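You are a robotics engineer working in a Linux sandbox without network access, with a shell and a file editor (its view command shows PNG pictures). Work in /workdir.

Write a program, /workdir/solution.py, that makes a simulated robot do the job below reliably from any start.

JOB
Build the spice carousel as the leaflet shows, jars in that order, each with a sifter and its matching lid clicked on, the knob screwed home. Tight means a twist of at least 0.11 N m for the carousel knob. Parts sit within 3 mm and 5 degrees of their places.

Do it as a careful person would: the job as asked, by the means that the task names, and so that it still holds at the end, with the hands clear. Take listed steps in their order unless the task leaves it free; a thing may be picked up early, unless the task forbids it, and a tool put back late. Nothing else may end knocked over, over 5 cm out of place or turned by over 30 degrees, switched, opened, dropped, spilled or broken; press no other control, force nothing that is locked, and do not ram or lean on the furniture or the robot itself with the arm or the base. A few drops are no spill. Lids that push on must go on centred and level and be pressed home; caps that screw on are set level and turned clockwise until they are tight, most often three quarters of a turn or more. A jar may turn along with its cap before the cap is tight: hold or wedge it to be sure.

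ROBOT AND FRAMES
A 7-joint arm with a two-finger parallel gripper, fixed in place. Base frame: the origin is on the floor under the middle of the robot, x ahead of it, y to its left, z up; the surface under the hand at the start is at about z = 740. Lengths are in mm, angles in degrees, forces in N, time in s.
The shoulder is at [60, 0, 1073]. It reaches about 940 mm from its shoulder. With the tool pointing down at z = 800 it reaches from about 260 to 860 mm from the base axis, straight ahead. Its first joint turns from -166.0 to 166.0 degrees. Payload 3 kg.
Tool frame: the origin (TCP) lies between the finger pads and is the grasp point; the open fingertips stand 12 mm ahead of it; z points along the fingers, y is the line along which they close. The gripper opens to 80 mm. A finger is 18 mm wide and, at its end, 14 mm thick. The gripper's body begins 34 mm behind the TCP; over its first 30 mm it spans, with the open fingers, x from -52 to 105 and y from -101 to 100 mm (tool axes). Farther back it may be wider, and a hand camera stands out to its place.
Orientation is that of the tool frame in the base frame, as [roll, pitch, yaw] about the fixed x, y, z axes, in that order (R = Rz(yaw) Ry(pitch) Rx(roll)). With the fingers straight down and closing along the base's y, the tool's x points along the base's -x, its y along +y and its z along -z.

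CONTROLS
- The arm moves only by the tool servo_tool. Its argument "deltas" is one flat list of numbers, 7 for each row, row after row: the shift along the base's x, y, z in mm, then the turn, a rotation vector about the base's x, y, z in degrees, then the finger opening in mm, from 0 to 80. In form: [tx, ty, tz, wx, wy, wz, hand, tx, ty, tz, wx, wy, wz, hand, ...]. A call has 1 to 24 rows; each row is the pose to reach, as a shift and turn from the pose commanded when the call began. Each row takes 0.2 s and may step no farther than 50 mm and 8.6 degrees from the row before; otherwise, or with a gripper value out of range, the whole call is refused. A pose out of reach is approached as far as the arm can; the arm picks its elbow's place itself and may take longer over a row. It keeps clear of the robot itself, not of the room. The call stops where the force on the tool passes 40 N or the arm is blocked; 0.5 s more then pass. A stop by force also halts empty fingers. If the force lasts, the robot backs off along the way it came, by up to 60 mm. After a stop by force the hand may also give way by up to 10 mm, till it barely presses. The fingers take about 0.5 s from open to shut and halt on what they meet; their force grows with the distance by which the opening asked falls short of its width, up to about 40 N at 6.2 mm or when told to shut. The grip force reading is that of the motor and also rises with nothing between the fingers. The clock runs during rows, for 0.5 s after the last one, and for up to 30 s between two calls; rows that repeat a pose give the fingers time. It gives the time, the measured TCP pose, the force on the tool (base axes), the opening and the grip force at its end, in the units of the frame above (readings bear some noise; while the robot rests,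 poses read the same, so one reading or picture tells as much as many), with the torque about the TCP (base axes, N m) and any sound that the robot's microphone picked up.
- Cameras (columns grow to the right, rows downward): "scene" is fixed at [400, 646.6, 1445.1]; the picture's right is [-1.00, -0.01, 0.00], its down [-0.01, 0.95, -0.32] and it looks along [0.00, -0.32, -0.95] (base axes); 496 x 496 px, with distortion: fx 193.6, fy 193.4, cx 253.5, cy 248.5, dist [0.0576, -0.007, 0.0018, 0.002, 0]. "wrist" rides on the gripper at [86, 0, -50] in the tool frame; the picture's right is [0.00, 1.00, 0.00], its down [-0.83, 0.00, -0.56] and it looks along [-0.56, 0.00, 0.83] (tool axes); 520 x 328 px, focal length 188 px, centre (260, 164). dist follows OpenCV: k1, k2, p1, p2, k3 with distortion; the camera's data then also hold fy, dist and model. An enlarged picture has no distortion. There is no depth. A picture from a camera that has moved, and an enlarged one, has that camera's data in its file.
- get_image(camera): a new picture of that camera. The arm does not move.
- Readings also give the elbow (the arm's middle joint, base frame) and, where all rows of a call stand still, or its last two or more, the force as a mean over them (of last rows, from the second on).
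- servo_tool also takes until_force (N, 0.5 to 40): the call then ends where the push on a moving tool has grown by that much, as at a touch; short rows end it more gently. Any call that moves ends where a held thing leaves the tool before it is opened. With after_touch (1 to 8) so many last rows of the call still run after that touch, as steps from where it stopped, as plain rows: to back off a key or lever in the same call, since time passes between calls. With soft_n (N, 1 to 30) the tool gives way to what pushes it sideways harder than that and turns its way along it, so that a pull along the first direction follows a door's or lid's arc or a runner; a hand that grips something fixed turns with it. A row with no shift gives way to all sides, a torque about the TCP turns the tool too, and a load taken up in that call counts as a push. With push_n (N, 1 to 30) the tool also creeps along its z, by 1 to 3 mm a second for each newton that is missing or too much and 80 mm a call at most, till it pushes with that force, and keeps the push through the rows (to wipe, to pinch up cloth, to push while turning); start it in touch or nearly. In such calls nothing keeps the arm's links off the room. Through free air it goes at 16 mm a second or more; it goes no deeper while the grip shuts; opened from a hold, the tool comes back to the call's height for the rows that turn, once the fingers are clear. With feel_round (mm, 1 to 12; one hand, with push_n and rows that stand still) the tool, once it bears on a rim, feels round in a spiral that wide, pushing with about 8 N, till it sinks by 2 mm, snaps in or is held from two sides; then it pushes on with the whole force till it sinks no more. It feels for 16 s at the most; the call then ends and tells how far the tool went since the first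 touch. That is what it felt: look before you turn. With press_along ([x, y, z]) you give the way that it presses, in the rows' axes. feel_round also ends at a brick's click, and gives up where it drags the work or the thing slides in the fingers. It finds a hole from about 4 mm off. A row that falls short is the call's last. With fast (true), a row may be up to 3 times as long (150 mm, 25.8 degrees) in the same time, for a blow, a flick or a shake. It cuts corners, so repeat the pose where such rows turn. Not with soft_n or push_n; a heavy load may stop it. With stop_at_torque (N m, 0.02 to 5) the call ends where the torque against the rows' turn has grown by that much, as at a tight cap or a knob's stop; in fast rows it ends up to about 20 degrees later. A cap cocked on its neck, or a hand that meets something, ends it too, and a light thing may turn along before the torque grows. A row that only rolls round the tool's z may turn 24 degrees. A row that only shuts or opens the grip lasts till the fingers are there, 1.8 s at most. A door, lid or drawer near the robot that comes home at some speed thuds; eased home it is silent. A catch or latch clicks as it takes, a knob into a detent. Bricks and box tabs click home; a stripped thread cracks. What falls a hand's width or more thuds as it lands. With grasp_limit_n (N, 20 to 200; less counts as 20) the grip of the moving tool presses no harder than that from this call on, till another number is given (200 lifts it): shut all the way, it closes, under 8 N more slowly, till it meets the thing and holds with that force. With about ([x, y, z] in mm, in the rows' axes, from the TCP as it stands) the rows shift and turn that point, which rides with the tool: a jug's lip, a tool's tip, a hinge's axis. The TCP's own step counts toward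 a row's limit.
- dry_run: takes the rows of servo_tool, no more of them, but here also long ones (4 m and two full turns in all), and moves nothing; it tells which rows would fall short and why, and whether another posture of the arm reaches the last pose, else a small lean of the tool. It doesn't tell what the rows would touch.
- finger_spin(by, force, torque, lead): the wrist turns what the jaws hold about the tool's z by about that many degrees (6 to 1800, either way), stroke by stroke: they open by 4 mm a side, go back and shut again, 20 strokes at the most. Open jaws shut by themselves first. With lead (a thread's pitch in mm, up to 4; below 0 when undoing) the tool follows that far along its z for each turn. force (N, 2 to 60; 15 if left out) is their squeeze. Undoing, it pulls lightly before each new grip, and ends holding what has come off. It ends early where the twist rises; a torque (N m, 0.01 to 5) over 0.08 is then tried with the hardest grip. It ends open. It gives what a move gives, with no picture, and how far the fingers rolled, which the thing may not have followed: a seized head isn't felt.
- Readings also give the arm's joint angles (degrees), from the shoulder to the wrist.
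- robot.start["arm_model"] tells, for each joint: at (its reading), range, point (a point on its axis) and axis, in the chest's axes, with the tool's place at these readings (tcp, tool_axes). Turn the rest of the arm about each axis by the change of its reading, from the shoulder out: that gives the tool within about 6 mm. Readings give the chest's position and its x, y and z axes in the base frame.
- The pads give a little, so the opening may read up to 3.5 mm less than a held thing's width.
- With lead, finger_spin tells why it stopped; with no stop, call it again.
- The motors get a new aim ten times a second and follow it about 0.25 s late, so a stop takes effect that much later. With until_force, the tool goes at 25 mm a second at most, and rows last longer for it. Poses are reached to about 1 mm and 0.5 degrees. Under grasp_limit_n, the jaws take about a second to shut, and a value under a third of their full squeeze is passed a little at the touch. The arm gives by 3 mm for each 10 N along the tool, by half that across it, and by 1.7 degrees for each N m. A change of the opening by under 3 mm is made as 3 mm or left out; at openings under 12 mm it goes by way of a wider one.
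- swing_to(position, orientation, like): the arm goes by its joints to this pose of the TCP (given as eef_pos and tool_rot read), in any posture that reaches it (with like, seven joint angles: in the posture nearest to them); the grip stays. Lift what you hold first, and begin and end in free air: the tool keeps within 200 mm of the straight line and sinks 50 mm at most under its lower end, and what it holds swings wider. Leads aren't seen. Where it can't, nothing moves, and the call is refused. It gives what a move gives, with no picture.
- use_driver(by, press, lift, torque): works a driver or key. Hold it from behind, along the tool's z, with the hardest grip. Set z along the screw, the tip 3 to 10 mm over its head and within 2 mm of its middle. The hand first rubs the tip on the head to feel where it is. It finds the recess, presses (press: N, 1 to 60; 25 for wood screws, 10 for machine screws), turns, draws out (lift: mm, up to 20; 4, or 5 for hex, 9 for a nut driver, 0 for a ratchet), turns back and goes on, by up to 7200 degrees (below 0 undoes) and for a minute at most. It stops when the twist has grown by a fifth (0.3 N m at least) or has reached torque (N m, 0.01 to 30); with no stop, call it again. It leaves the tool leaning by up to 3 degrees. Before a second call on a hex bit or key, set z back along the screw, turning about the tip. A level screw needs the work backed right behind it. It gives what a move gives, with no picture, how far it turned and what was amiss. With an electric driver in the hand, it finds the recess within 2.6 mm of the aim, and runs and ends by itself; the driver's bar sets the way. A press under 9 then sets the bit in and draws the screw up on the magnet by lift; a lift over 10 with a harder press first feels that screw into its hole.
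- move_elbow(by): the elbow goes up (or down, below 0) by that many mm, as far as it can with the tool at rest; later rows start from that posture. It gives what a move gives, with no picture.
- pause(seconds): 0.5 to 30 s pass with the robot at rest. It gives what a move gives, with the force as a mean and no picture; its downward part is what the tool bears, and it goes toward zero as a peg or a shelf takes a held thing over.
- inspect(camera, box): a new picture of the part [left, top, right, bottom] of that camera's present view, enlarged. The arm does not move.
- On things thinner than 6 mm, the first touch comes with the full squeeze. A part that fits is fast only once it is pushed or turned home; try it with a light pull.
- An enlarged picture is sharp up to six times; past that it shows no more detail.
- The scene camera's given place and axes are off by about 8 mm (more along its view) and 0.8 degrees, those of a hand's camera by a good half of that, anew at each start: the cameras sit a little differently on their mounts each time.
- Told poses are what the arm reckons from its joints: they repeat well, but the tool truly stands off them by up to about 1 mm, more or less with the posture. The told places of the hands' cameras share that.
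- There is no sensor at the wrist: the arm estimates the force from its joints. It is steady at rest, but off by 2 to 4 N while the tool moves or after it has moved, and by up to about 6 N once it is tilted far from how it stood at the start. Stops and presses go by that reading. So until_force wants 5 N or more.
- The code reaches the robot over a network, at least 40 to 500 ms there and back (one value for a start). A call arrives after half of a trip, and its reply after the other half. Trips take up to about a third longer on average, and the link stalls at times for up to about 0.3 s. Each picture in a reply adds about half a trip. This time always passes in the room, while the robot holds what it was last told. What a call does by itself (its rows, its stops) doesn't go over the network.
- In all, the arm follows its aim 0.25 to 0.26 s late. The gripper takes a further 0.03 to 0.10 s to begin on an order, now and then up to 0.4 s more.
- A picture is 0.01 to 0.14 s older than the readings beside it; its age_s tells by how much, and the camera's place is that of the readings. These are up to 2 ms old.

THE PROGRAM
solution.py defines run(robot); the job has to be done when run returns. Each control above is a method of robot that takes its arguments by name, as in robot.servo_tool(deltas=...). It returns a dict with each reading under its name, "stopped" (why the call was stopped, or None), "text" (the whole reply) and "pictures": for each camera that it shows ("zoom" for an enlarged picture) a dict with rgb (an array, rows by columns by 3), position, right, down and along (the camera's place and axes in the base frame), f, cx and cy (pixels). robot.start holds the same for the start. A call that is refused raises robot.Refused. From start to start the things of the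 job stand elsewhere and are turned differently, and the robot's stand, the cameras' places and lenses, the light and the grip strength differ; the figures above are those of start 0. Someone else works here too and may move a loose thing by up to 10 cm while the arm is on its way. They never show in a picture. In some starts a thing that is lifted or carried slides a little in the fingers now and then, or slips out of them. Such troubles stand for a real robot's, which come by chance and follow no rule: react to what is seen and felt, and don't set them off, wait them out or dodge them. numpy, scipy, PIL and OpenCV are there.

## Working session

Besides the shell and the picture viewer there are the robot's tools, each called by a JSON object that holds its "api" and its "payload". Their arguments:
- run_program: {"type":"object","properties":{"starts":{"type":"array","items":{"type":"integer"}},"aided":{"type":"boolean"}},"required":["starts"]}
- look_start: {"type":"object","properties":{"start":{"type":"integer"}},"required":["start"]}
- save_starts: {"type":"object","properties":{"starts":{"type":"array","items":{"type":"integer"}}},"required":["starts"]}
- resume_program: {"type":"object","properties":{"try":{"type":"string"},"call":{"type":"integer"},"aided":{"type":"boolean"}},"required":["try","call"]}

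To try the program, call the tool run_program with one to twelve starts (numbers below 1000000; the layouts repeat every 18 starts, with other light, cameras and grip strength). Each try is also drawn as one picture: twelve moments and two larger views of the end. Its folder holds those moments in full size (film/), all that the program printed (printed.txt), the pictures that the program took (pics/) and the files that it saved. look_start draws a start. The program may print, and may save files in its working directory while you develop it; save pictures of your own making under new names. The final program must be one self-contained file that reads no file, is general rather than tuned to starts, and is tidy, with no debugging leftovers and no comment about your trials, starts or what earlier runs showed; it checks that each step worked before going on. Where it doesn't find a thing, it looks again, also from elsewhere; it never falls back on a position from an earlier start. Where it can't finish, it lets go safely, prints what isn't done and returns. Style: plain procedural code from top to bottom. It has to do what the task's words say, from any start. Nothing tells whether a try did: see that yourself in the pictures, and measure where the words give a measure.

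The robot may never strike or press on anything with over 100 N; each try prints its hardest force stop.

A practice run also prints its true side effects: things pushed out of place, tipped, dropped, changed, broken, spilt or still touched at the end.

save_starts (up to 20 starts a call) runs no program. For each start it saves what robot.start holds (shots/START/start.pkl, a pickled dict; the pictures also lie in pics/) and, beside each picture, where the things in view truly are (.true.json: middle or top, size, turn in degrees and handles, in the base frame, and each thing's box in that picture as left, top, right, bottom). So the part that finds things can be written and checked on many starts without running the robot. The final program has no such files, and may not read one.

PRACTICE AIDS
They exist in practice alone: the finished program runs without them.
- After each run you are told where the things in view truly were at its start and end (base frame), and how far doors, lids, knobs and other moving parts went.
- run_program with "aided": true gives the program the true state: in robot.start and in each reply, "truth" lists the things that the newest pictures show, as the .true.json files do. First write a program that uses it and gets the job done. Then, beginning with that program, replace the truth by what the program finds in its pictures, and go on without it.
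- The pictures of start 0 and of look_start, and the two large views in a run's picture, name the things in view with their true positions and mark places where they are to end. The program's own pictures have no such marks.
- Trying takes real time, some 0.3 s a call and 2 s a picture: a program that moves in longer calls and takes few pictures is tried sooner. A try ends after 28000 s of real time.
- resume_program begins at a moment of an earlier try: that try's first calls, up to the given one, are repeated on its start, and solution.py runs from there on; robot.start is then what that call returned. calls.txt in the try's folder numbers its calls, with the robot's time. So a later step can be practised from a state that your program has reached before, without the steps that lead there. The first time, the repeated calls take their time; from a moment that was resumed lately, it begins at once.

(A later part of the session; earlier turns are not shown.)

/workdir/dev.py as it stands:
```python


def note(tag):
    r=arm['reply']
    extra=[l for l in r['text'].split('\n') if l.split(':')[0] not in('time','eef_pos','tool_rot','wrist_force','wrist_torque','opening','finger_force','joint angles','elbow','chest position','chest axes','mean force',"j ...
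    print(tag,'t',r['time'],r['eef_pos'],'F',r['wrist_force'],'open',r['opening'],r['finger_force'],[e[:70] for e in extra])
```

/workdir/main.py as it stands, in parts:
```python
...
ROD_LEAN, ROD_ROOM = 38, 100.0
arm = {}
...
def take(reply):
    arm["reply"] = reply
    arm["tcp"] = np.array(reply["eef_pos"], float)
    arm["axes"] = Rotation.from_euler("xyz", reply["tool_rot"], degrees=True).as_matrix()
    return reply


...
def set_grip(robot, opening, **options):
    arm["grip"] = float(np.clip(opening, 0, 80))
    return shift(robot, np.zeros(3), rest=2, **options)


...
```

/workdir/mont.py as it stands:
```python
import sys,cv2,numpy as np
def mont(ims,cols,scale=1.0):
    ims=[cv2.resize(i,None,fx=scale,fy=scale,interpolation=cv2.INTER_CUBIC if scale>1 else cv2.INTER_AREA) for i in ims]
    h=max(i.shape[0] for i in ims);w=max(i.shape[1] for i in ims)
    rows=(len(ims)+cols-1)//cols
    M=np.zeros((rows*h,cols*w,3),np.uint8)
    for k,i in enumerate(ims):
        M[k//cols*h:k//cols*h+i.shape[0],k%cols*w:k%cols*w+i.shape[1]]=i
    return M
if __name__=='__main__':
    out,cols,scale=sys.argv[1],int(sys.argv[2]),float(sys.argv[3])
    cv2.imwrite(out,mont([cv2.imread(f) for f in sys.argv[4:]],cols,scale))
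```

{"api": "run_program", "payload": {"starts": [1], "aided": true}}

```text
start 1: the program crashed; ended at 239 s after 133 calls; force stops 1, the hardest at 53 N; side effects: spice jar turmeric is still touched; picture: runs/011_start1/film.png
truly, at the start (base frame, mm): carousel base middle [641.0, -21.0, 831.0], turned -87.0 degrees; glide ring middle [696.0, 147.0, 745.0], turned 165.0 degrees; carousel deck middle [529.0, 218.0, 761.0], turned -18.0 degrees; carousel column middle [796.0, 86.0, 784.0], turned 112.0 degrees; brass carousel collar middle [550.0, 453.0, 744.0], turned -1.0 degrees; sage spice jar middle [630.0, -309.0, 779.0], turned 13.0 degrees; spice sifter middle [709.0, -309.0, 747.0], turned -7.0 degrees; paprika spice jar middle [739.0, -582.0, 779.0], turned 133.0 degrees; spice sifter middle [785.0, -58.0, 747.0], turned 18.0 degrees; turmeric spice jar middle [764.0, -233.0, 779.0], turned 7.0 degrees; spice sifter middle [575.0, -395.0, 747.0], turned 51.0 degrees; garlic spice jar middle [681.0, -235.0, 779.0], turned 121.0 degrees; spice sifter middle [393.0, -56.0, 747.0], turned -99.0 degrees; pepper spice jar middle [787.0, -151.0, 779.0], turned -134.0 degrees; spice sifter middle [467.0, -422.0, 747.0], turned -107.0 degrees; carousel knob middle [791.0, 248.0, 757.0], turned 156.0 degrees
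truly, at the end (base frame, mm): carousel base middle [650.0, -123.0, 831.0], turned -60.0 degrees; carousel deck middle [651.0, -122.0, 790.0], turned 6.0 degrees; carousel column middle [796.0, 86.0, 784.0], turned 112.0 degrees; brass carousel collar middle [550.0, 453.0, 744.0], turned -1.0 degrees; sage spice jar middle [707.0, -135.0, 814.0], turned -80.0 degrees; spice sifter middle [709.0, -309.0, 747.0], turned -7.0 degrees; paprika spice jar middle [679.0, -72.0, 814.0], turned 88.0 degrees; spice sifter middle [785.0, -58.0, 747.0], turned 18.0 degrees; turmeric spice jar middle [685.0, -237.0, 857.0], turned 110.0 degrees; spice sifter middle [575.0, -395.0, 747.0], turned 51.0 degrees; garlic spice jar middle [681.0, -235.0, 779.0], turned 122.0 degrees; spice sifter middle [393.0, -56.0, 747.0], turned -99.0 degrees; pepper spice jar middle [787.0, -151.0, 779.0], turned -134.0 degrees; spice sifter middle [467.0, -422.0, 747.0], turned -107.0 degrees; green spice lid middle [396.0, -173.0, 751.0], turned 171.0 degrees; red spice lid middle [522.0, -562.0, 751.0], turned 29.0 degrees
7.2, 798.2] F [0.3, 0.9, 1.2] open 44.0 32.4 []
  place [-4.7  0.  12. ]
  held [ 0.15  0.06 -0.49] [-0.1 -0.1  0. ] 0.39
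  target [ 0.6  -0.02] 0.55
  over [0.06 0.31 0.29]
  in t 146.1 [691.8, -53.0, 833.5] F [1.6, -0.3, 3.7] open 44.0 32.1 []
  foot -0.2
pick paprika jar [ 739. -582.  740.] 894 [139.4  38.   18. ]
  seen [ 0.3 -0. ] 0.7
  shut t 162.6 [738.7, -582.0, 798.1] F [-0.7, 1.6, 1.0] open 43.4 31.7 []
  staged t 170.1 [637.5, -495.2, 798.2] F [-0.9, 1.3, 0.9] open 43.4 31.7 []
pick paprika jar [ 638. -495.  740.] 761 [139.4   0.   18. ]
  seen [-0.5  0.6] 0.59
  shut t 182.7 [637.4, -494.7, 797.6] F [-0.3, 0.0, 0.6] open 43.7 32.2 []
  place [76.4  0.  10.9]
  held [ 0.29 -0.49 -0.07] [0.3 0.1 0. ] 0.53
  target [1.05 0.91] 0.55
  over [ 0.44  0.16 -0.03]
  in t 197.7 [686.7, 17.2, 833.2] F [1.3, 0.2, 2.0] open 43.7 31.7 ['stopped in row 10: the force on the tool changed by as much as was ask']
  foot -0.3
pick turmeric jar [ 764. -233.  740.] 742 [41.7  0.  18. ]
  seen [0.9 0.5] 0.56
  shut t 210.1 [764.6, -232.4, 798.9] F [2.7, -0.8, 0.1] open 43.4 32.5 []
  place [138.3   0.   10.9]
  held [-1.25  0.48 -0.12] [ 0.2 -0.3  0. ] 0.51
  target [0.25 1.44] 0.52
  over [ 0.17 -0.43  0.62]
  in t 225.0 [621.3, 33.1, 834.7] F [2.2, 0.5, 4.3] open 43.4 32.3 []
  foot -0.1
pick garlic jar [ 681. -235.  740.] 664 [144.3   0.   18. ]
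  seen [-0.3  0.5] 0.32
Traceback (most recent call last):
  File "solution.py", line 721, in run
    for k in range(5): set_jar(robot,things,k)
                       ~~~~~~~^^^^^^^^^^^^^^^^
  File "solution.py", line 648, in set_jar
    held = fetch(robot, things, name)
  File "solution.py", line 577, in fetch
    held = pick(robot, things, name, [0, 10, 20, 30, 38, 44])
  File "solution.py", line 531, in pick
    follow(robot, (at_height(grasp, max(grasp[2] + 12, found[2] + HEIGHT[shape] + 20)), yaw, lean))
    ~~~~~~^^^^^^^^^^^^^^^^^^^^^^^^^^^^^^^^^^^^^^^^^^^^^^^^^^^^^^^^^^^^^^^^^^^^^^^^^^^^^^^^^^^^^^^^^
  File "solution.py", line 117, in follow
    raise Trouble(f"the arm didn't get through: {reply['stopped']}")
<run_path>.Trouble: the arm didn't get through: stopped in row 3: the force on the tool passed its limit at 53 N (the readings are from after the stop); the commanded pose is now the measured one
```

```bash
cd /workdir
head -42 runs/011_start1/printed.txt | cut -c1-200; tail -12 runs/011_start1/calls.txt | tr '\n' ';'; cd runs/011_start1/pics;  python3 /workdir/mont.py /workdir/v/a.png 3 1 $(ls *.png | tail -3)
```

```text
calib view [532.1 222.3 740.    0.    0.  -35.2] 0.92
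calib view [533.6 214.8 740.    0.    0.  -35.2] 0.91
calib view [525.3 222.  740.    0.    0.  -35.2] 0.87
calib view [524.8 215.1 740.    0.    0.  -35.2] 0.86
calib view [523.5 215.3 740.    0.    0.  -35.2] 0.91
calib [-3.0700e+00 -2.6700e+00 -3.0800e+00  3.1000e-01  1.7000e-01 -7.0000e-02
 -1.4000e-01  5.2848e+02  2.1838e+02 -3.5080e+01] [0.92, 0.9, 0.92, 0.92, 0.91] [[-0.31, 0.05], [0.22, -0.25], [0.09, 0.0], [0.21, -0.01], [-0.2, 0.16]]
pick ring [696. 147. 740.] 653 [148.  38.  18.]
  seen [-0.1 -0. ] 0.83
  shut t 69.1 [696.8, 146.8, 757.1] F [-1.4, 0.8, 1.3] open 51.1 31.7 []
  place [147.9  38.   12. ]
  held [ 0.25 -0.13  1.1 ] [-0.3 -0.6  0. ] 0.86
  target [0.   0.15] 0.71
  over [ 0.7  -0.16  0.3 ]
  in t 80.7 [642.0, -21.0, 927.8] F [1.0, -0.7, 0.5] open 51.1 32.3 []
  deep t 86.2 [641.8, -21.1, 825.4] F [-1.2, 0.2, 3.0] open 51.1 32.3 ['stopped in row 23: the force on the tool changed by as much as was ask']
  foot 49.2
  up t 90.1 [641.5, -20.6, 959.4] F [-2.2, 0.1, 0.9] open 61.1 0.0 []
pick deck [528. 218. 740.] 517 [145.  38.  18.]
  seen [-0.3 -0.5] 0.93
  shut t 99.2 [528.1, 218.0, 776.3] F [-1.9, 2.2, 0.4] open 27.9 32.0 []
  place [147.9  38.   12. ]
  held [-0.12  0.25 -0.07] [-0.3 -0.   0. ] 0.85
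  target [0.26 0.24] 0.5
  over [0.28 0.08 0.27]
  in t 110.9 [641.7, -20.3, 945.9] F [-0.2, 0.3, -0.7] open 27.9 32.6 []
  deep t 117.0 [641.5, -20.5, 825.5] F [-1.5, 2.2, 5.1] open 27.9 31.9 ['stopped in row 24: the force on the tool changed by as much as was ask']
  foot 21.3
  up t 121.0 [641.6, -20.5, 959.3] F [-1.2, 1.0, 1.2] open 36.9 0.0 []
[640.96299836 -21.47951726 768.           0.           0.
 -32.03289359] 0.8794925002998281
pick sage jar [ 630. -309.  740.] 648 [106.5   0.   18. ]
  seen [0.1 1.1] 0.49
  shut t 130.9 [630.0, -307.2, 798.2] F [0.3, 0.9, 1.2] open 44.0 32.4 []
  place [-4.7  0.  12. ]
  held [ 0.15  0.06 -0.49] [-0.1 -0.1  0. ] 0.39
  target [ 0.6  -0.02] 0.55
  over [0.06 0.31 0.29]
  in t 146.1 [691.8, -53.0, 833.5] F [1.6, -0.3, 3.7] open 44.0 32.1 []
  foot -0.2
pick paprika jar [ 739. -582.  740.] 894 [139.4  38.   18. ]
  seen [ 0.3 -0. ] 0.7
122 217.9 s servo_tool;123 218.2 s inspect;124 218.6 s inspect;125 219.7 s servo_tool;126 221.1 s servo_tool;127 222.2 s servo_tool;128 225.0 s servo_tool;129 232.1 s servo_tool;130 233.6 s servo_tool;131 237.0 s servo_tool;132 237.4 s inspect;133 239.0 s servo_tool;
```

View /workdir/runs/011_start1/film.png

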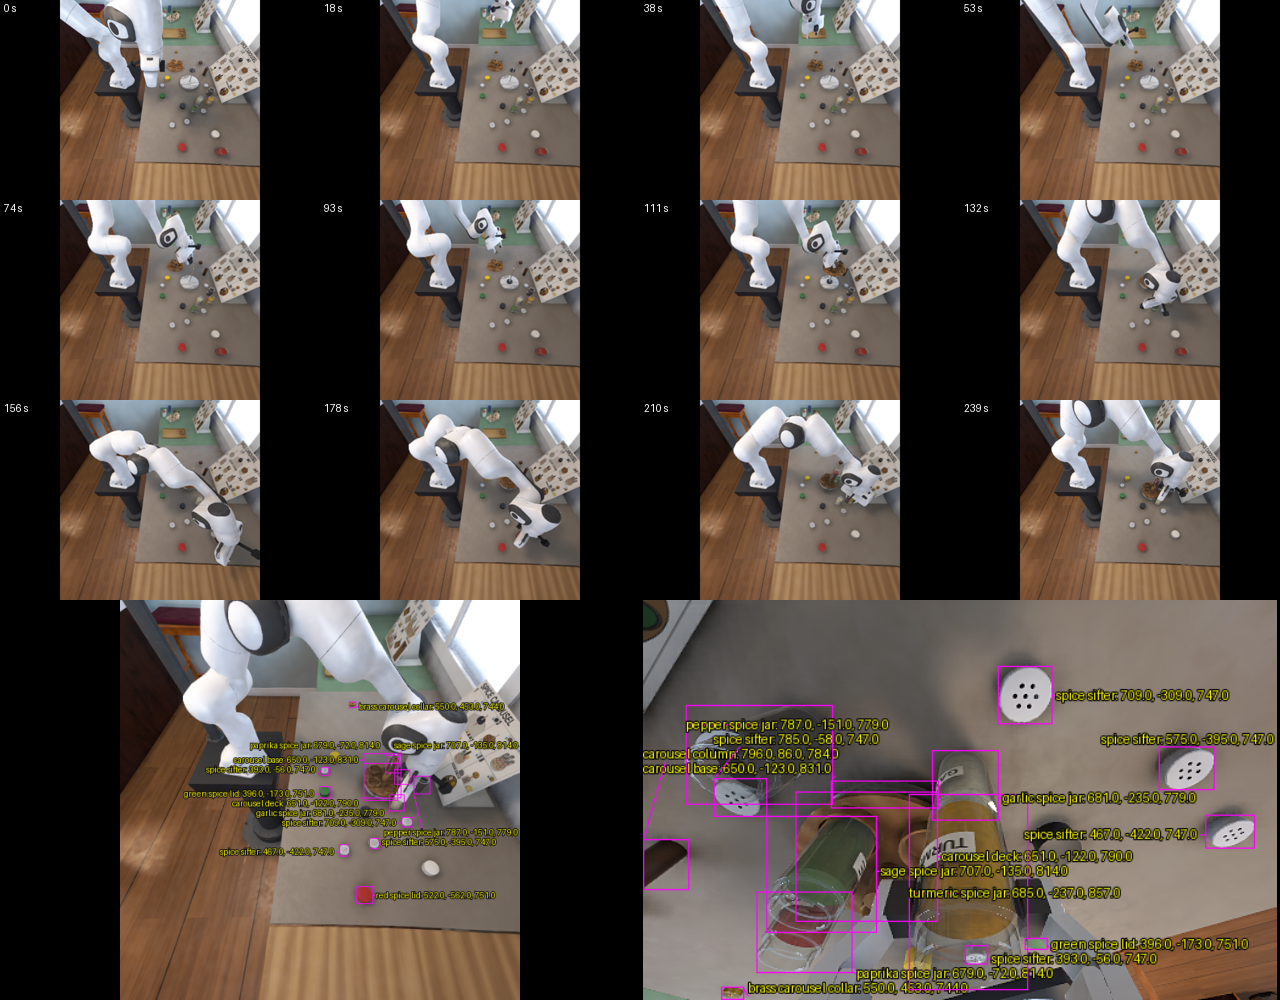

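```bash
cd /workdir; cat > exp2.py <<'E'

def run(robot):
    take(robot.start);note('start')
    r=set_grip(robot,53);note('open');print(r['text'])
    robot.get_image(camera='wrist')
    robot.inspect(camera='scene',box=[280,150,370,240])
    r=set_grip(robot,60);note('open')
    r=set_grip(robot,40);note('open')
    r=set_grip(robot,56);note('open')
    robot.get_image(camera='wrist')
E
cat main.py work.py dev.py exp2.py > solution.py
```

```text
(no output)
```

{"api": "resume_program", "payload": {"try": "011_start1", "call": 128}}

```text
start 1: the program ran to its end; ended at 247 s after 7 calls; force stops 0; side effects: spice jar turmeric is still touched; picture: runs/012_start1/film.png
truly, at the start (base frame, mm): carousel base middle [641.0, -21.0, 831.0], turned -87.0 degrees; glide ring middle [696.0, 147.0, 745.0], turned 165.0 degrees; carousel deck middle [529.0, 218.0, 761.0], turned -18.0 degrees; carousel column middle [796.0, 86.0, 784.0], turned 112.0 degrees; brass carousel collar middle [550.0, 453.0, 744.0], turned -1.0 degrees; sage spice jar middle [630.0, -309.0, 779.0], turned 13.0 degrees; spice sifter middle [709.0, -309.0, 747.0], turned -7.0 degrees; paprika spice jar middle [739.0, -582.0, 779.0], turned 133.0 degrees; spice sifter middle [785.0, -58.0, 747.0], turned 18.0 degrees; turmeric spice jar middle [764.0, -233.0, 779.0], turned 7.0 degrees; spice sifter middle [575.0, -395.0, 747.0], turned 51.0 degrees; garlic spice jar middle [681.0, -235.0, 779.0], turned 121.0 degrees; spice sifter middle [393.0, -56.0, 747.0], turned -99.0 degrees; pepper spice jar middle [787.0, -151.0, 779.0], turned -134.0 degrees; spice sifter middle [467.0, -422.0, 747.0], turned -107.0 degrees; carousel knob middle [791.0, 248.0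, 757.0], turned 156.0 degrees
truly, at the end (base frame, mm): carousel base middle [641.0, -21.0, 831.0], turned -87.0 degrees; carousel deck middle [642.0, -21.0, 789.0], turned -15.0 degrees; carousel column middle [796.0, 86.0, 784.0], turned 112.0 degrees; brass carousel collar middle [550.0, 453.0, 744.0], turned -1.0 degrees; sage spice jar middle [690.0, -53.0, 815.0], turned -98.0 degrees; spice sifter middle [709.0, -309.0, 747.0], turned -7.0 degrees; paprika spice jar middle [687.0, 16.0, 815.0], turned 69.0 degrees; spice sifter middle [785.0, -58.0, 747.0], turned 18.0 degrees; turmeric spice jar middle [621.0, 33.0, 815.0], turned 103.0 degrees; spice sifter middle [575.0, -395.0, 747.0], turned 51.0 degrees; garlic spice jar middle [681.0, -235.0, 779.0], turned 121.0 degrees; spice sifter middle [393.0, -56.0, 747.0], turned -99.0 degrees; pepper spice jar middle [787.0, -151.0, 779.0], turned -134.0 degrees; spice sifter middle [467.0, -422.0, 747.0], turned -107.0 degrees; carousel knob middle [791.0, 248.0, 757.0], turned 156.0 degrees; green spice lid middle [396.0, -173.0, 751.0], turned 171.0 degrees
start t 225.0 [621.2, 33.1, 834.9] F [2.2, 0.5, 4.3] open 43.4 32.0 []
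open t 232.1 [621.3, 33.1, 835.0] F [3.5, 0.2, 0.8] open 43.4 0.0 []
time: 232.1
eef_pos: [621.3, 33.1, 835.0]
tool_rot: [179.9, 0.0, -41.7]
wrist_force: [3.5, 0.2, 0.8]
mean force: [3.5, 0.26, 0.79]
wrist_torque: [-0.15, 0.49, -0.19]
opening: 43.4
finger_force: 0.0
joint angles: [-2.1, 24.3, 5.3, 124.5, -4.3, 31.4, -131.9]
elbow: [265.1, 0.1, 1327.0]
joints allow a turn about the tool's z of: [290.0, -110.0]
chest position: [0.0, -0.1, 1072.8]
chest axes: [[1.0, 0.0, 0.0], [0.0, 1.0, 0.0], [0.0, 0.0, 1.0]]
open t 239.0 [621.3, 33.1, 835.0] F [3.5, 0.4, 0.7] open 43.4 0.0 []
open t 240.6 [621.3, 33.1, 835.0] F [3.5, 0.2, 0.8] open 43.4 19.4 []
open t 246.8 [621.3, 33.1, 835.0] F [3.5, 0.2, 0.7] open 43.4 0.1 []
```

```bash
cd /workdir/runs/012_start1/pics; ls *.png | tail -4; python3 /workdir/mont.py /workdir/v/a.png 2 1 $(ls *.png | tail -3 | head -2)
```

```text
160_wrist.png
161_zoom.png
166_wrist.png
```

View /workdir/v/a.png

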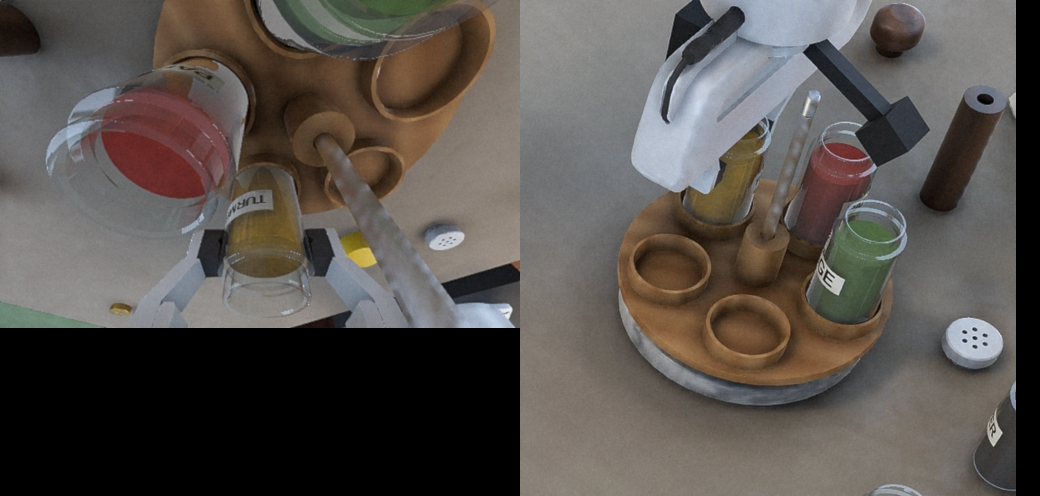

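```bash
cd /workdir; cat > exp2.py <<'E'

def run(robot):
    take(robot.start);note('start')
    def raw(tag,rows,**k):
        take(robot.servo_tool(deltas=[float(v) for r in rows for v in r],**k));note(tag)
    raw('80',[[0,0,0,0,0,0,80]])
    raw('shut',[[0,0,0,0,0,0,0]])
    raw('46.5',[[0,0,0,0,0,0,47]])
    raw('shut',[[0,0,0,0,0,0,0]])
    raw('lift',[[0,0,3,0,0,0,0]])
    raw('53',[[0,0,0,0,0,0,53]])
    raw('twist',[[0,0,0,0,0,8,53],[0,0,0,0,0,16,53]])
    raw('down',[[0,0,-3,0,0,0,53],[0,0,-6,0,0,0,53]])
    raw('twist',[[0,0,0,0,0,-8,53],[0,0,0,0,0,-16,53]])
    raw('53',[[0,0,0,0,0,0,53]])
    robot.inspect(camera='wrist',box=[170,200,350,328])
E
cat main.py work.py dev.py exp2.py > solution.py
```

```text
(no output)
```

{"api": "resume_program", "payload": {"try": "011_start1", "call": 128}}

```text
start 1: the program ran to its end; ended at 248 s after 11 calls; force stops 0; side effects: spice jar turmeric is still touched; spice jar paprika does not stay where it was left; spice jar turmeric does not stay where it was left; picture: runs/013_start1/film.png
truly, at the start (base frame, mm): carousel base middle [641.0, -21.0, 831.0], turned -87.0 degrees; glide ring middle [696.0, 147.0, 745.0], turned 165.0 degrees; carousel deck middle [529.0, 218.0, 761.0], turned -18.0 degrees; carousel column middle [796.0, 86.0, 784.0], turned 112.0 degrees; brass carousel collar middle [550.0, 453.0, 744.0], turned -1.0 degrees; sage spice jar middle [630.0, -309.0, 779.0], turned 13.0 degrees; spice sifter middle [709.0, -309.0, 747.0], turned -7.0 degrees; paprika spice jar middle [739.0, -582.0, 779.0], turned 133.0 degrees; spice sifter middle [785.0, -58.0, 747.0], turned 18.0 degrees; turmeric spice jar middle [764.0, -233.0, 779.0], turned 7.0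 degrees; spice sifter middle [575.0, -395.0, 747.0], turned 51.0 degrees; garlic spice jar middle [681.0, -235.0, 779.0], turned 121.0 degrees; spice sifter middle [393.0, -56.0, 747.0], turned -99.0 degrees; pepper spice jar middle [787.0, -151.0, 779.0], turned -134.0 degrees; spice sifter middle [467.0, -422.0, 747.0], turned -107.0 degrees; carousel knob middle [791.0, 248.0, 757.0], turned 156.0 degrees
truly, at the end (base frame, mm): carousel base middle [641.0, -21.0, 831.0], turned -87.0 degrees; carousel deck middle [641.0, -22.0, 789.0], turned -17.0 degrees; carousel column middle [796.0, 86.0, 784.0], turned 112.0 degrees; brass carousel collar middle [550.0, 453.0, 744.0], turned -1.0 degrees; sage spice jar middle [687.0, -55.0, 816.0], turned -101.0 degrees; spice sifter middle [709.0, -309.0, 747.0], turned -7.0 degrees; paprika spice jar middle [687.0, 14.0, 815.0], turned 66.0 degrees; spice sifter middle [785.0, -58.0, 747.0], turned 18.0 degrees; turmeric spice jar middle [622.0, 33.0, 815.0], turned 104.0 degrees; spice sifter middle [575.0, -395.0, 747.0], turned 51.0 degrees; garlic spice jar middle [681.0, -235.0, 779.0], turned 121.0 degrees; spice sifter middle [393.0, -56.0, 747.0], turned -99.0 degrees; pepper spice jar middle [787.0, -151.0, 779.0], turned -134.0 degrees; spice sifter middle [467.0, -422.0, 747.0], turned -107.0 degrees; carousel knob middle [791.0, 248.0, 757.0], turned 156.0 degrees; green spice lid middle [396.0, -173.0, 751.0], turned 171.0 degrees
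start t 225.0 [621.2, 33.1, 834.9] F [2.2, 0.5, 4.3] open 43.4 32.0 []
80 t 231.7 [621.3, 33.1, 835.0] F [3.5, 0.2, 0.7] open 43.4 0.0 []
shut t 232.9 [621.3, 33.1, 835.0] F [3.6, 0.3, 0.8] open 43.4 32.3 []
46.5 t 234.3 [621.3, 33.2, 835.0] F [3.4, 0.4, 0.7] open 43.4 0.0 []
shut t 235.8 [621.3, 33.2, 835.0] F [3.5, 0.3, 0.8] open 43.4 32.1 []
lift t 236.7 [621.1, 32.9, 835.4] F [3.6, 0.2, -0.6] open 43.4 32.5 []
53 t 242.5 [621.2, 32.9, 835.2] F [3.6, 0.1, -0.6] open 43.4 0.0 []
twist t 243.7 [621.2, 32.5, 835.5] F [2.4, 0.1, -2.1] open 43.4 0.1 []
down t 244.8 [621.3, 33.4, 834.3] F [0.5, 0.5, 8.1] open 43.4 0.0 []
twist t 246.0 [622.3, 33.2, 834.4] F [4.4, 1.2, 8.9] open 43.4 0.0 []
53 t 246.9 [622.2, 33.1, 834.3] F [4.2, 1.0, 9.2] open 43.4 0.1 []
```

```bash
cd /workdir/runs/013_start1/pics; ls *.png | tail -2; cd ../../011_start1/pics; ls *.png | tail -14 | tr '\n' ' '; python3 /workdir/mont.py /workdir/v/a.png 3 1 $(ls ../../013_start1/pics/*.png | tail -1) $(ls *.png | tail -6 | head -5)
```

```text
172_zoom.png
077_zoom.png 078_zoom.png 089_zoom.png 092_zoom.png 100_zoom.png 101_zoom.png 113_zoom.png 124_zoom.png 133_zoom.png 134_zoom.png 143_zoom.png 151_zoom.png 152_zoom.png 162_zoom.png 
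```

View /workdir/v/a.png

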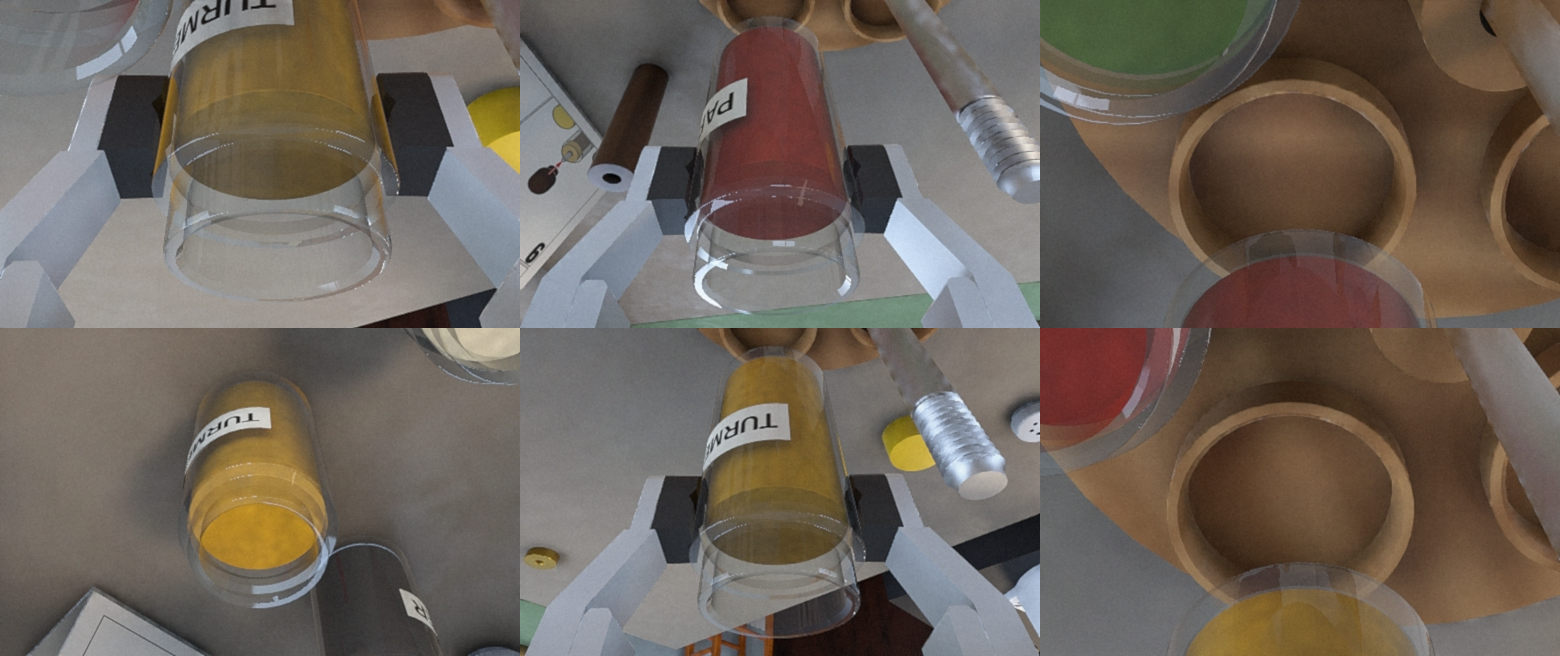

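```bash
cd /workdir; sed -n 112,129p runs/011_start1/calls.txt | tr '\n' ';'; cat > exp2.py <<'E'

def run(robot):
    take(robot.start);note('start')
    def raw(tag,rows,**k):
        take(robot.servo_tool(deltas=[float(v) for r in rows for v in r],**k));note(tag)
    raw('53',[[0,0,0,0,0,0,53]])
    for k in range(12):
        raw('turn',[[0,0,0,0,0,4,53]])
        raw('shut',[[0,0,0,0,0,0,0]])
        raw('53',[[0,0,0,0,0,0,53]])
        if arm['reply']['opening']<50: break
E
cat main.py work.py dev.py exp2.py > solution.py
```

```text
112 197.7 s servo_tool;113 199.2 s servo_tool;114 200.8 s servo_tool;115 204.0 s servo_tool;116 204.2 s inspect;117 205.9 s servo_tool;118 208.5 s servo_tool;119 210.1 s servo_tool;120 211.8 s servo_tool;121 216.7 s servo_tool;122 217.9 s servo_tool;123 218.2 s inspect;124 218.6 s inspect;125 219.7 s servo_tool;126 221.1 s servo_tool;127 222.2 s servo_tool;128 225.0 s servo_tool;129 232.1 s servo_tool;
```

{"api": "resume_program", "payload": {"try": "011_start1", "call": 119}}

```text
start 1: the program ran to its end; ended at 224 s after 4 calls; force stops 0; side effects: spice jar turmeric is still touched; picture: runs/014_start1/film.png
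truly, at the start (base frame, mm): carousel base middle [641.0, -21.0, 831.0], turned -87.0 degrees; glide ring middle [696.0, 147.0, 745.0], turned 165.0 degrees; carousel deck middle [529.0, 218.0, 761.0], turned -18.0 degrees; carousel column middle [796.0, 86.0, 784.0], turned 112.0 degrees; brass carousel collar middle [550.0, 453.0, 744.0], turned -1.0 degrees; sage spice jar middle [630.0, -309.0, 779.0], turned 13.0 degrees; spice sifter middle [709.0, -309.0, 747.0], turned -7.0 degrees; paprika spice jar middle [739.0, -582.0, 779.0], turned 133.0 degrees; spice sifter middle [785.0, -58.0, 747.0], turned 18.0 degrees; turmeric spice jar middle [764.0, -233.0, 779.0], turned 7.0 degrees; spice sifter middle [575.0, -395.0, 747.0], turned 51.0 degrees; garlic spice jar middle [681.0, -235.0, 779.0], turned 121.0 degrees; spice sifter middle [393.0, -56.0, 747.0], turned -99.0 degrees; pepper spice jar middle [787.0, -151.0, 779.0], turned -134.0 degrees; spice sifter middle [467.0, -422.0, 747.0], turned -107.0 degrees; carousel knob middle [791.0, 248.0, 757.0], turned 156.0 degrees
truly, at the end (base frame, mm): carousel base middle [641.0, -21.0, 831.0], turned -87.0 degrees; carousel deck middle [642.0, -21.0, 789.0], turned -14.0 degrees; carousel column middle [796.0, 86.0, 784.0], turned 112.0 degrees; brass carousel collar middle [550.0, 453.0, 744.0], turned -1.0 degrees; sage spice jar middle [690.0, -53.0, 815.0], turned -98.0 degrees; spice sifter middle [709.0, -309.0, 747.0], turned -7.0 degrees; paprika spice jar middle [687.0, 16.0, 815.0], turned 69.0 degrees; spice sifter middle [785.0, -58.0, 747.0], turned 18.0 degrees; turmeric spice jar middle [764.0, -232.0, 779.0], turned 11.0 degrees; spice sifter middle [575.0, -395.0, 747.0], turned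 51.0 degrees; garlic spice jar middle [681.0, -235.0, 779.0], turned 121.0 degrees; spice sifter middle [393.0, -56.0, 747.0], turned -99.0 degrees; pepper spice jar middle [787.0, -151.0, 779.0], turned -134.0 degrees; spice sifter middle [467.0, -422.0, 747.0], turned -107.0 degrees; carousel knob middle [791.0, 248.0, 757.0], turned 156.0 degrees; green spice lid middle [396.0, -173.0, 751.0], turned 171.0 degrees
start t 210.1 [764.7, -232.3, 799.1] F [2.7, -0.8, 0.1] open 43.4 31.9 []
53 t 216.0 [764.7, -232.3, 799.1] F [2.5, -0.8, 0.2] open 43.4 0.1 []
turn t 216.9 [764.8, -232.2, 799.1] F [3.0, -0.9, -0.5] open 43.4 0.1 []
shut t 218.4 [764.8, -232.3, 799.1] F [2.9, -1.0, -0.4] open 43.4 32.3 []
53 t 224.1 [764.8, -232.3, 799.1] F [2.8, -1.0, -0.4] open 43.4 0.0 []
```

```bash
cd /workdir
cat > exp2.py <<'E'

def run(robot):
    take(robot.start);note('start')
    def raw(tag,rows,**k):
        take(robot.servo_tool(deltas=[float(v) for r in rows for v in r],**k))
        if tag: note(tag)
    raw('down',[[0,0,-2*k,0,0,0,53] for k in range(1,6)])
    raw('still',[[0,0,0,0,0,0,53]]*2)
    if arm['reply']['opening']<50:
        raw('tilt',[[0,0,0,-2*.75,2*.66,0,53],[0,0,0,-4*.75,4*.66,0,53]])
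        raw('tilt',[[0,0,0,4*.75,-4*.66,0,53],[0,0,0,8*.75,-8*.66,0,53]])
        raw('tilt',[[0,0,0,-4*.75,4*.66,0,53]])
    if arm['reply']['opening']<50: return
    raw('up',[[0,0,799-arm['tcp'][2],0,0,0,58]])
    rng=np.random.default_rng(0);out=[]
    for k in range(40):
        raw('',[[0,0,0,0,0,2.3,58]])
        raw('',[[0,0,0,0,0,0,0]],grasp_limit_n=200)
        a=arm['reply']['opening']
        raw('',[[0,0,0,0,0,0,58]])
        out.append((a,arm['reply']['opening']))
        if arm['reply']['opening']<50: break
    print(out)
E
cat main.py work.py dev.py exp2.py > solution.py
```

```text
(no output)
```

{"api": "resume_program", "payload": {"try": "011_start1", "call": 119}}

```text
start 1: the program ran to its end; ended at 217 s after 5 calls; force stops 0; side effects: spice jar turmeric is still touched; picture: runs/015_start1/film.png
truly, at the start (base frame, mm): carousel base middle [641.0, -21.0, 831.0], turned -87.0 degrees; glide ring middle [696.0, 147.0, 745.0], turned 165.0 degrees; carousel deck middle [529.0, 218.0, 761.0], turned -18.0 degrees; carousel column middle [796.0, 86.0, 784.0], turned 112.0 degrees; brass carousel collar middle [550.0, 453.0, 744.0], turned -1.0 degrees; sage spice jar middle [630.0, -309.0, 779.0], turned 13.0 degrees; spice sifter middle [709.0, -309.0, 747.0], turned -7.0 degrees; paprika spice jar middle [739.0, -582.0, 779.0], turned 133.0 degrees; spice sifter middle [785.0, -58.0, 747.0], turned 18.0 degrees; turmeric spice jar middle [764.0, -233.0, 779.0], turned 7.0 degrees; spice sifter middle [575.0, -395.0, 747.0], turned 51.0 degrees; garlic spice jar middle [681.0, -235.0, 779.0], turned 121.0 degrees; spice sifter middle [393.0, -56.0, 747.0], turned -99.0 degrees; pepper spice jar middle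 [787.0, -151.0, 779.0], turned -134.0 degrees; spice sifter middle [467.0, -422.0, 747.0], turned -107.0 degrees; carousel knob middle [791.0, 248.0, 757.0], turned 156.0 degrees
truly, at the end (base frame, mm): carousel base middle [641.0, -21.0, 831.0], turned -87.0 degrees; carousel deck middle [642.0, -21.0, 789.0], turned -14.0 degrees; carousel column middle [796.0, 86.0, 784.0], turned 112.0 degrees; brass carousel collar middle [550.0, 453.0, 744.0], turned -1.0 degrees; sage spice jar middle [690.0, -53.0, 815.0], turned -98.0 degrees; spice sifter middle [709.0, -309.0, 747.0], turned -7.0 degrees; paprika spice jar middle [687.0, 16.0, 815.0], turned 69.0 degrees; spice sifter middle [785.0, -58.0, 747.0], turned 18.0 degrees; turmeric spice jar middle [766.0, -233.0, 779.0], turned 6.0 degrees; spice sifter middle [575.0, -395.0, 747.0], turned 51.0 degrees; garlic spice jar middle [681.0, -235.0, 779.0], turned 121.0 degrees; spice sifter middle [393.0, -56.0, 747.0], turned -99.0 degrees; pepper spice jar middle [787.0, -151.0, 779.0], turned -134.0 degrees; spice sifter middle [467.0, -422.0, 747.0], turned -107.0 degrees; carousel knob middle [791.0, 248.0, 757.0], turned 156.0 degrees; green spice lid middle [396.0, -173.0, 751.0], turned 171.0 degrees
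start t 210.1 [764.7, -232.3, 799.1] F [2.7, -0.8, 0.1] open 43.4 31.9 []
down t 212.0 [765.7, -232.8, 798.9] F [-3.2, 1.1, 17.1] open 43.4 0.1 []
still t 213.1 [765.9, -232.9, 798.9] F [-4.0, 1.3, 16.9] open 43.4 0.0 []
tilt t 214.3 [767.8, -230.7, 799.8] F [-1.3, 3.7, 17.6] open 43.4 0.2 []
tilt t 215.5 [765.1, -234.3, 799.5] F [-7.3, -0.9, 19.9] open 43.4 0.1 []
tilt t 216.4 [766.4, -233.1, 799.0] F [-2.3, -1.1, 18.6] open 43.4 0.0 []
```

```bash
cd /workdir; cat > exp2.py <<'E'

def run(robot):
    take(robot.start);note('start')
    def raw(tag,rows,**k):
        take(robot.servo_tool(deltas=[float(v) for r in rows for v in r],**k))
        if tag: note(tag)
    rng=np.random.default_rng(0)
    for variant in ('staged','limit','plain'):
        out=[]
        for k in range(40):
            if variant=='staged':
                raw('',[[0,0,0,0,0,0,g] for g in (50,47,47,43.5,43.5)])
                raw('',[[0,0,0,0,0,0,36]])
            else: raw('',[[0,0,0,0,0,0,0]]*3,grasp_limit_n=40 if variant=='limit' else 200)
            a=arm['reply']['opening'],arm['reply']['finger_force']
            raw('',[[0,0,0,0,0,0,58]])
            out.append(a[0])
            if arm['reply']['opening']<50: print(variant,'stuck',a,out);return
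            d=np.array([764.3,-232.6,799])+rng.uniform(-1.2,1.2,3)-arm['tcp']
            raw('',[[*d,0,0,2.3*(1 if variant!='limit' else -1),58]])
        print(variant,a,out)
E
cat main.py work.py dev.py exp2.py > solution.py
```

```text
(no output)
```

{"api": "resume_program", "payload": {"try": "011_start1", "call": 118}}

```text
start 1: the program ran to its end; ended at 733 s after 400 calls; force stops 0; side effects: spice jar turmeric is still touched; picture: runs/016_start1/film.png
truly, at the start (base frame, mm): carousel base middle [641.0, -21.0, 831.0], turned -87.0 degrees; glide ring middle [696.0, 147.0, 745.0], turned 165.0 degrees; carousel deck middle [529.0, 218.0, 761.0], turned -18.0 degrees; carousel column middle [796.0, 86.0, 784.0], turned 112.0 degrees; brass carousel collar middle [550.0, 453.0, 744.0], turned -1.0 degrees; sage spice jar middle [630.0, -309.0, 779.0], turned 13.0 degrees; spice sifter middle [709.0, -309.0, 747.0], turned -7.0 degrees; paprika spice jar middle [739.0, -582.0, 779.0], turned 133.0 degrees; spice sifter middle [785.0, -58.0, 747.0], turned 18.0 degrees; turmeric spice jar middle [764.0, -233.0, 779.0], turned 7.0 degrees; spice sifter middle [575.0, -395.0, 747.0], turned 51.0 degrees; garlic spice jar middle [681.0, -235.0, 779.0], turned 121.0 degrees; spice sifter middle [393.0, -56.0, 747.0], turned -99.0 degrees; pepper spice jar middle [787.0, -151.0, 779.0], turned -134.0 degrees; spice sifter middle [467.0, -422.0, 747.0], turned -107.0 degrees; carousel knob middle [791.0, 248.0, 757.0], turned 156.0 degrees
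truly, at the end (base frame, mm): carousel base middle [641.0, -21.0, 831.0], turned -87.0 degrees; carousel deck middle [642.0, -21.0, 789.0], turned -14.0 degrees; carousel column middle [796.0, 86.0, 784.0], turned 112.0 degrees; sage spice jar middle [690.0, -53.0, 815.0], turned -98.0 degrees; spice sifter middle [709.0, -309.0, 747.0], turned -7.0 degrees; paprika spice jar middle [687.0, 16.0, 815.0], turned 69.0 degrees; spice sifter middle [785.0, -58.0, 747.0], turned 18.0 degrees; turmeric spice jar middle [760.0, -238.0, 780.0], turned 49.0 degrees; spice sifter middle [575.0, -395.0, 747.0], turned 51.0 degrees; garlic spice jar middle [681.0, -235.0, 779.0], turned 121.0 degrees; spice sifter middle [393.0, -56.0, 747.0], turned -99.0 degrees; pepper spice jar middle [787.0, -151.0, 779.0], turned -134.0 degrees; spice sifter middle [467.0, -422.0, 747.0], turned -107.0 degrees; green spice lid middle [396.0, -173.0, 751.0], turned 171.0 degrees; red spice lid middle [522.0, -562.0, 751.0], turned 29.0 degrees; yellow spice lid middle [441.0, 30.0, 751.0], turned -62.0 degrees
start t 208.5 [764.7, -232.3, 798.9] F [2.7, -0.7, 0.1] open 57.7 0.0 []
staged (43.1, 30.0) [43.7, 43.7, 43.7, 43.7, 43.7, 43.7, 43.7, 43.7, 43.7, 43.4, 43.4, 43.4, 43.4, 43.4, 43.4, 43.7, 43.7, 44.0, 44.0, 44.0, 43.7, 43.7, 43.4, 43.4, 43.1, 43.1, 43.1, 43.4, 43.7, 43.7, 44.0, 44.0, 44.0, 44.0, 43.7, 43.4, 43.1, 42.8, 43.1, 43.1]
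limit (43.4, 31.6) [43.4, 43.1, 43.1, 43.1, 43.1, 43.4, 43.7, 44.0, 44.0, 44.0, 44.0, 43.7, 43.7, 43.7, 43.7, 43.7, 43.7, 43.7, 43.7, 43.7, 43.7, 43.7, 43.7, 43.7, 43.7, 43.7, 43.7, 43.7, 43.1, 43.4, 43.4, 43.4, 43.4, 43.4, 43.4, 43.4, 43.4, 43.4, 43.4, 43.4]
plain (43.4, 31.8) [43.4, 43.4, 43.4, 43.4, 43.4, 43.4, 43.4, 43.4, 43.4, 43.4, 43.4, 43.4, 43.4, 43.4, 43.4, 43.4, 43.7, 43.7, 43.7, 43.7, 43.7, 43.7, 43.7, 43.7, 43.7, 43.7, 43.7, 43.7, 43.7, 43.7, 43.7, 43.7, 43.7, 43.7, 43.4, 43.1, 43.4, 43.4, 43.4, 43.4]
```

```bash
cd /workdir; ls -l --time-style=full-iso runs/016_start1/ runs/015_start1/printed.txt solution.py | cut -c30-; cat > exp2.py <<'E'

def run(robot):
    take(robot.start);note('start')
    def raw(tag,rows,**k):
        take(robot.servo_tool(deltas=[float(v) for r in rows for v in r],**k))
        if tag: note(tag)
    rng=np.random.default_rng(1);home=np.array([764.3,-232.6,798.5]);yaw=41.7
    for k in range(300):
        raw('',[[0,0,0,0,0,0,0]]*3)
        a=arm['reply']['opening'],arm['reply']['finger_force'],arm['tcp'],yaw
        raw('',[[0,0,0,0,0,0,58]])
        if arm['reply']['opening']<50: print(k,'stuck',a);return
        d=home+rng.uniform(-1.2,1.2,3)-arm['tcp']
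        new=41.7+rng.uniform(-25,25)
        n=int(abs(new-yaw)//20)+1
        raw('',[[*d,0,0,(new-yaw)*(j+1)/n,58] for j in range(n)]);yaw=new
    print('none')
E
cat main.py work.py dev.py exp2.py > solution.py
```

```text
2 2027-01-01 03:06:00.375283337 +0000 runs/015_start1/printed.txt
0 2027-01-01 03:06:55.043285335 +0000 solution.py



642 1970-01-01 00:00:00.000000000 +0000 calls.txt
096 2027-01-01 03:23:09.947320967 +0000 film
702 1970-01-01 00:00:00.000000000 +0000 film.png
854 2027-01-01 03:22:26.767319389 +0000 printed.txt
100 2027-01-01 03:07:10.327285894 +0000 solution.py
```

{"api": "resume_program", "payload": {"try": "011_start1", "call": 118}}

```text
start 1: the program ran to its end; ended at 216 s after 2 calls; force stops 0; side effects: spice jar turmeric is still touched; picture: runs/017_start1/film.png
truly, at the start (base frame, mm): carousel base middle [641.0, -21.0, 831.0], turned -87.0 degrees; glide ring middle [696.0, 147.0, 745.0], turned 165.0 degrees; carousel deck middle [529.0, 218.0, 761.0], turned -18.0 degrees; carousel column middle [796.0, 86.0, 784.0], turned 112.0 degrees; brass carousel collar middle [550.0, 453.0, 744.0], turned -1.0 degrees; sage spice jar middle [630.0, -309.0, 779.0], turned 13.0 degrees; spice sifter middle [709.0, -309.0, 747.0], turned -7.0 degrees; paprika spice jar middle [739.0, -582.0, 779.0], turned 133.0 degrees; spice sifter middle [785.0, -58.0, 747.0], turned 18.0 degrees; turmeric spice jar middle [764.0, -233.0, 779.0], turned 7.0 degrees; spice sifter middle [575.0, -395.0, 747.0], turned 51.0 degrees; garlic spice jar middle [681.0, -235.0, 779.0], turned 121.0 degrees; spice sifter middle [393.0, -56.0, 747.0], turned -99.0 degrees; pepper spice jar middle [787.0, -151.0, 779.0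], turned -134.0 degrees; spice sifter middle [467.0, -422.0, 747.0], turned -107.0 degrees; carousel knob middle [791.0, 248.0, 757.0], turned 156.0 degrees
truly, at the end (base frame, mm): carousel base middle [641.0, -21.0, 831.0], turned -87.0 degrees; carousel deck middle [642.0, -21.0, 789.0], turned -14.0 degrees; carousel column middle [796.0, 86.0, 784.0], turned 112.0 degrees; brass carousel collar middle [550.0, 453.0, 744.0], turned -1.0 degrees; sage spice jar middle [690.0, -53.0, 815.0], turned -98.0 degrees; spice sifter middle [709.0, -309.0, 747.0], turned -7.0 degrees; paprika spice jar middle [687.0, 16.0, 815.0], turned 69.0 degrees; spice sifter middle [785.0, -58.0, 747.0], turned 18.0 degrees; turmeric spice jar middle [764.0, -232.0, 779.0], turned 7.0 degrees; spice sifter middle [575.0, -395.0, 747.0], turned 51.0 degrees; garlic spice jar middle [681.0, -235.0, 779.0], turned 121.0 degrees; spice sifter middle [393.0, -56.0, 747.0], turned -99.0 degrees; pepper spice jar middle [787.0, -151.0, 779.0], turned -134.0 degrees; spice sifter middle [467.0, -422.0, 747.0], turned -107.0 degrees; carousel knob middle [791.0, 248.0, 757.0], turned 156.0 degrees; green spice lid middle [396.0, -173.0, 751.0], turned 171.0 degrees
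start t 208.5 [764.7, -232.3, 798.9] F [2.7, -0.7, 0.1] open 57.7 0.0 []
0 stuck (43.4, 32.0, array([ 764.7, -232.3,  799.1]), 41.7)
```

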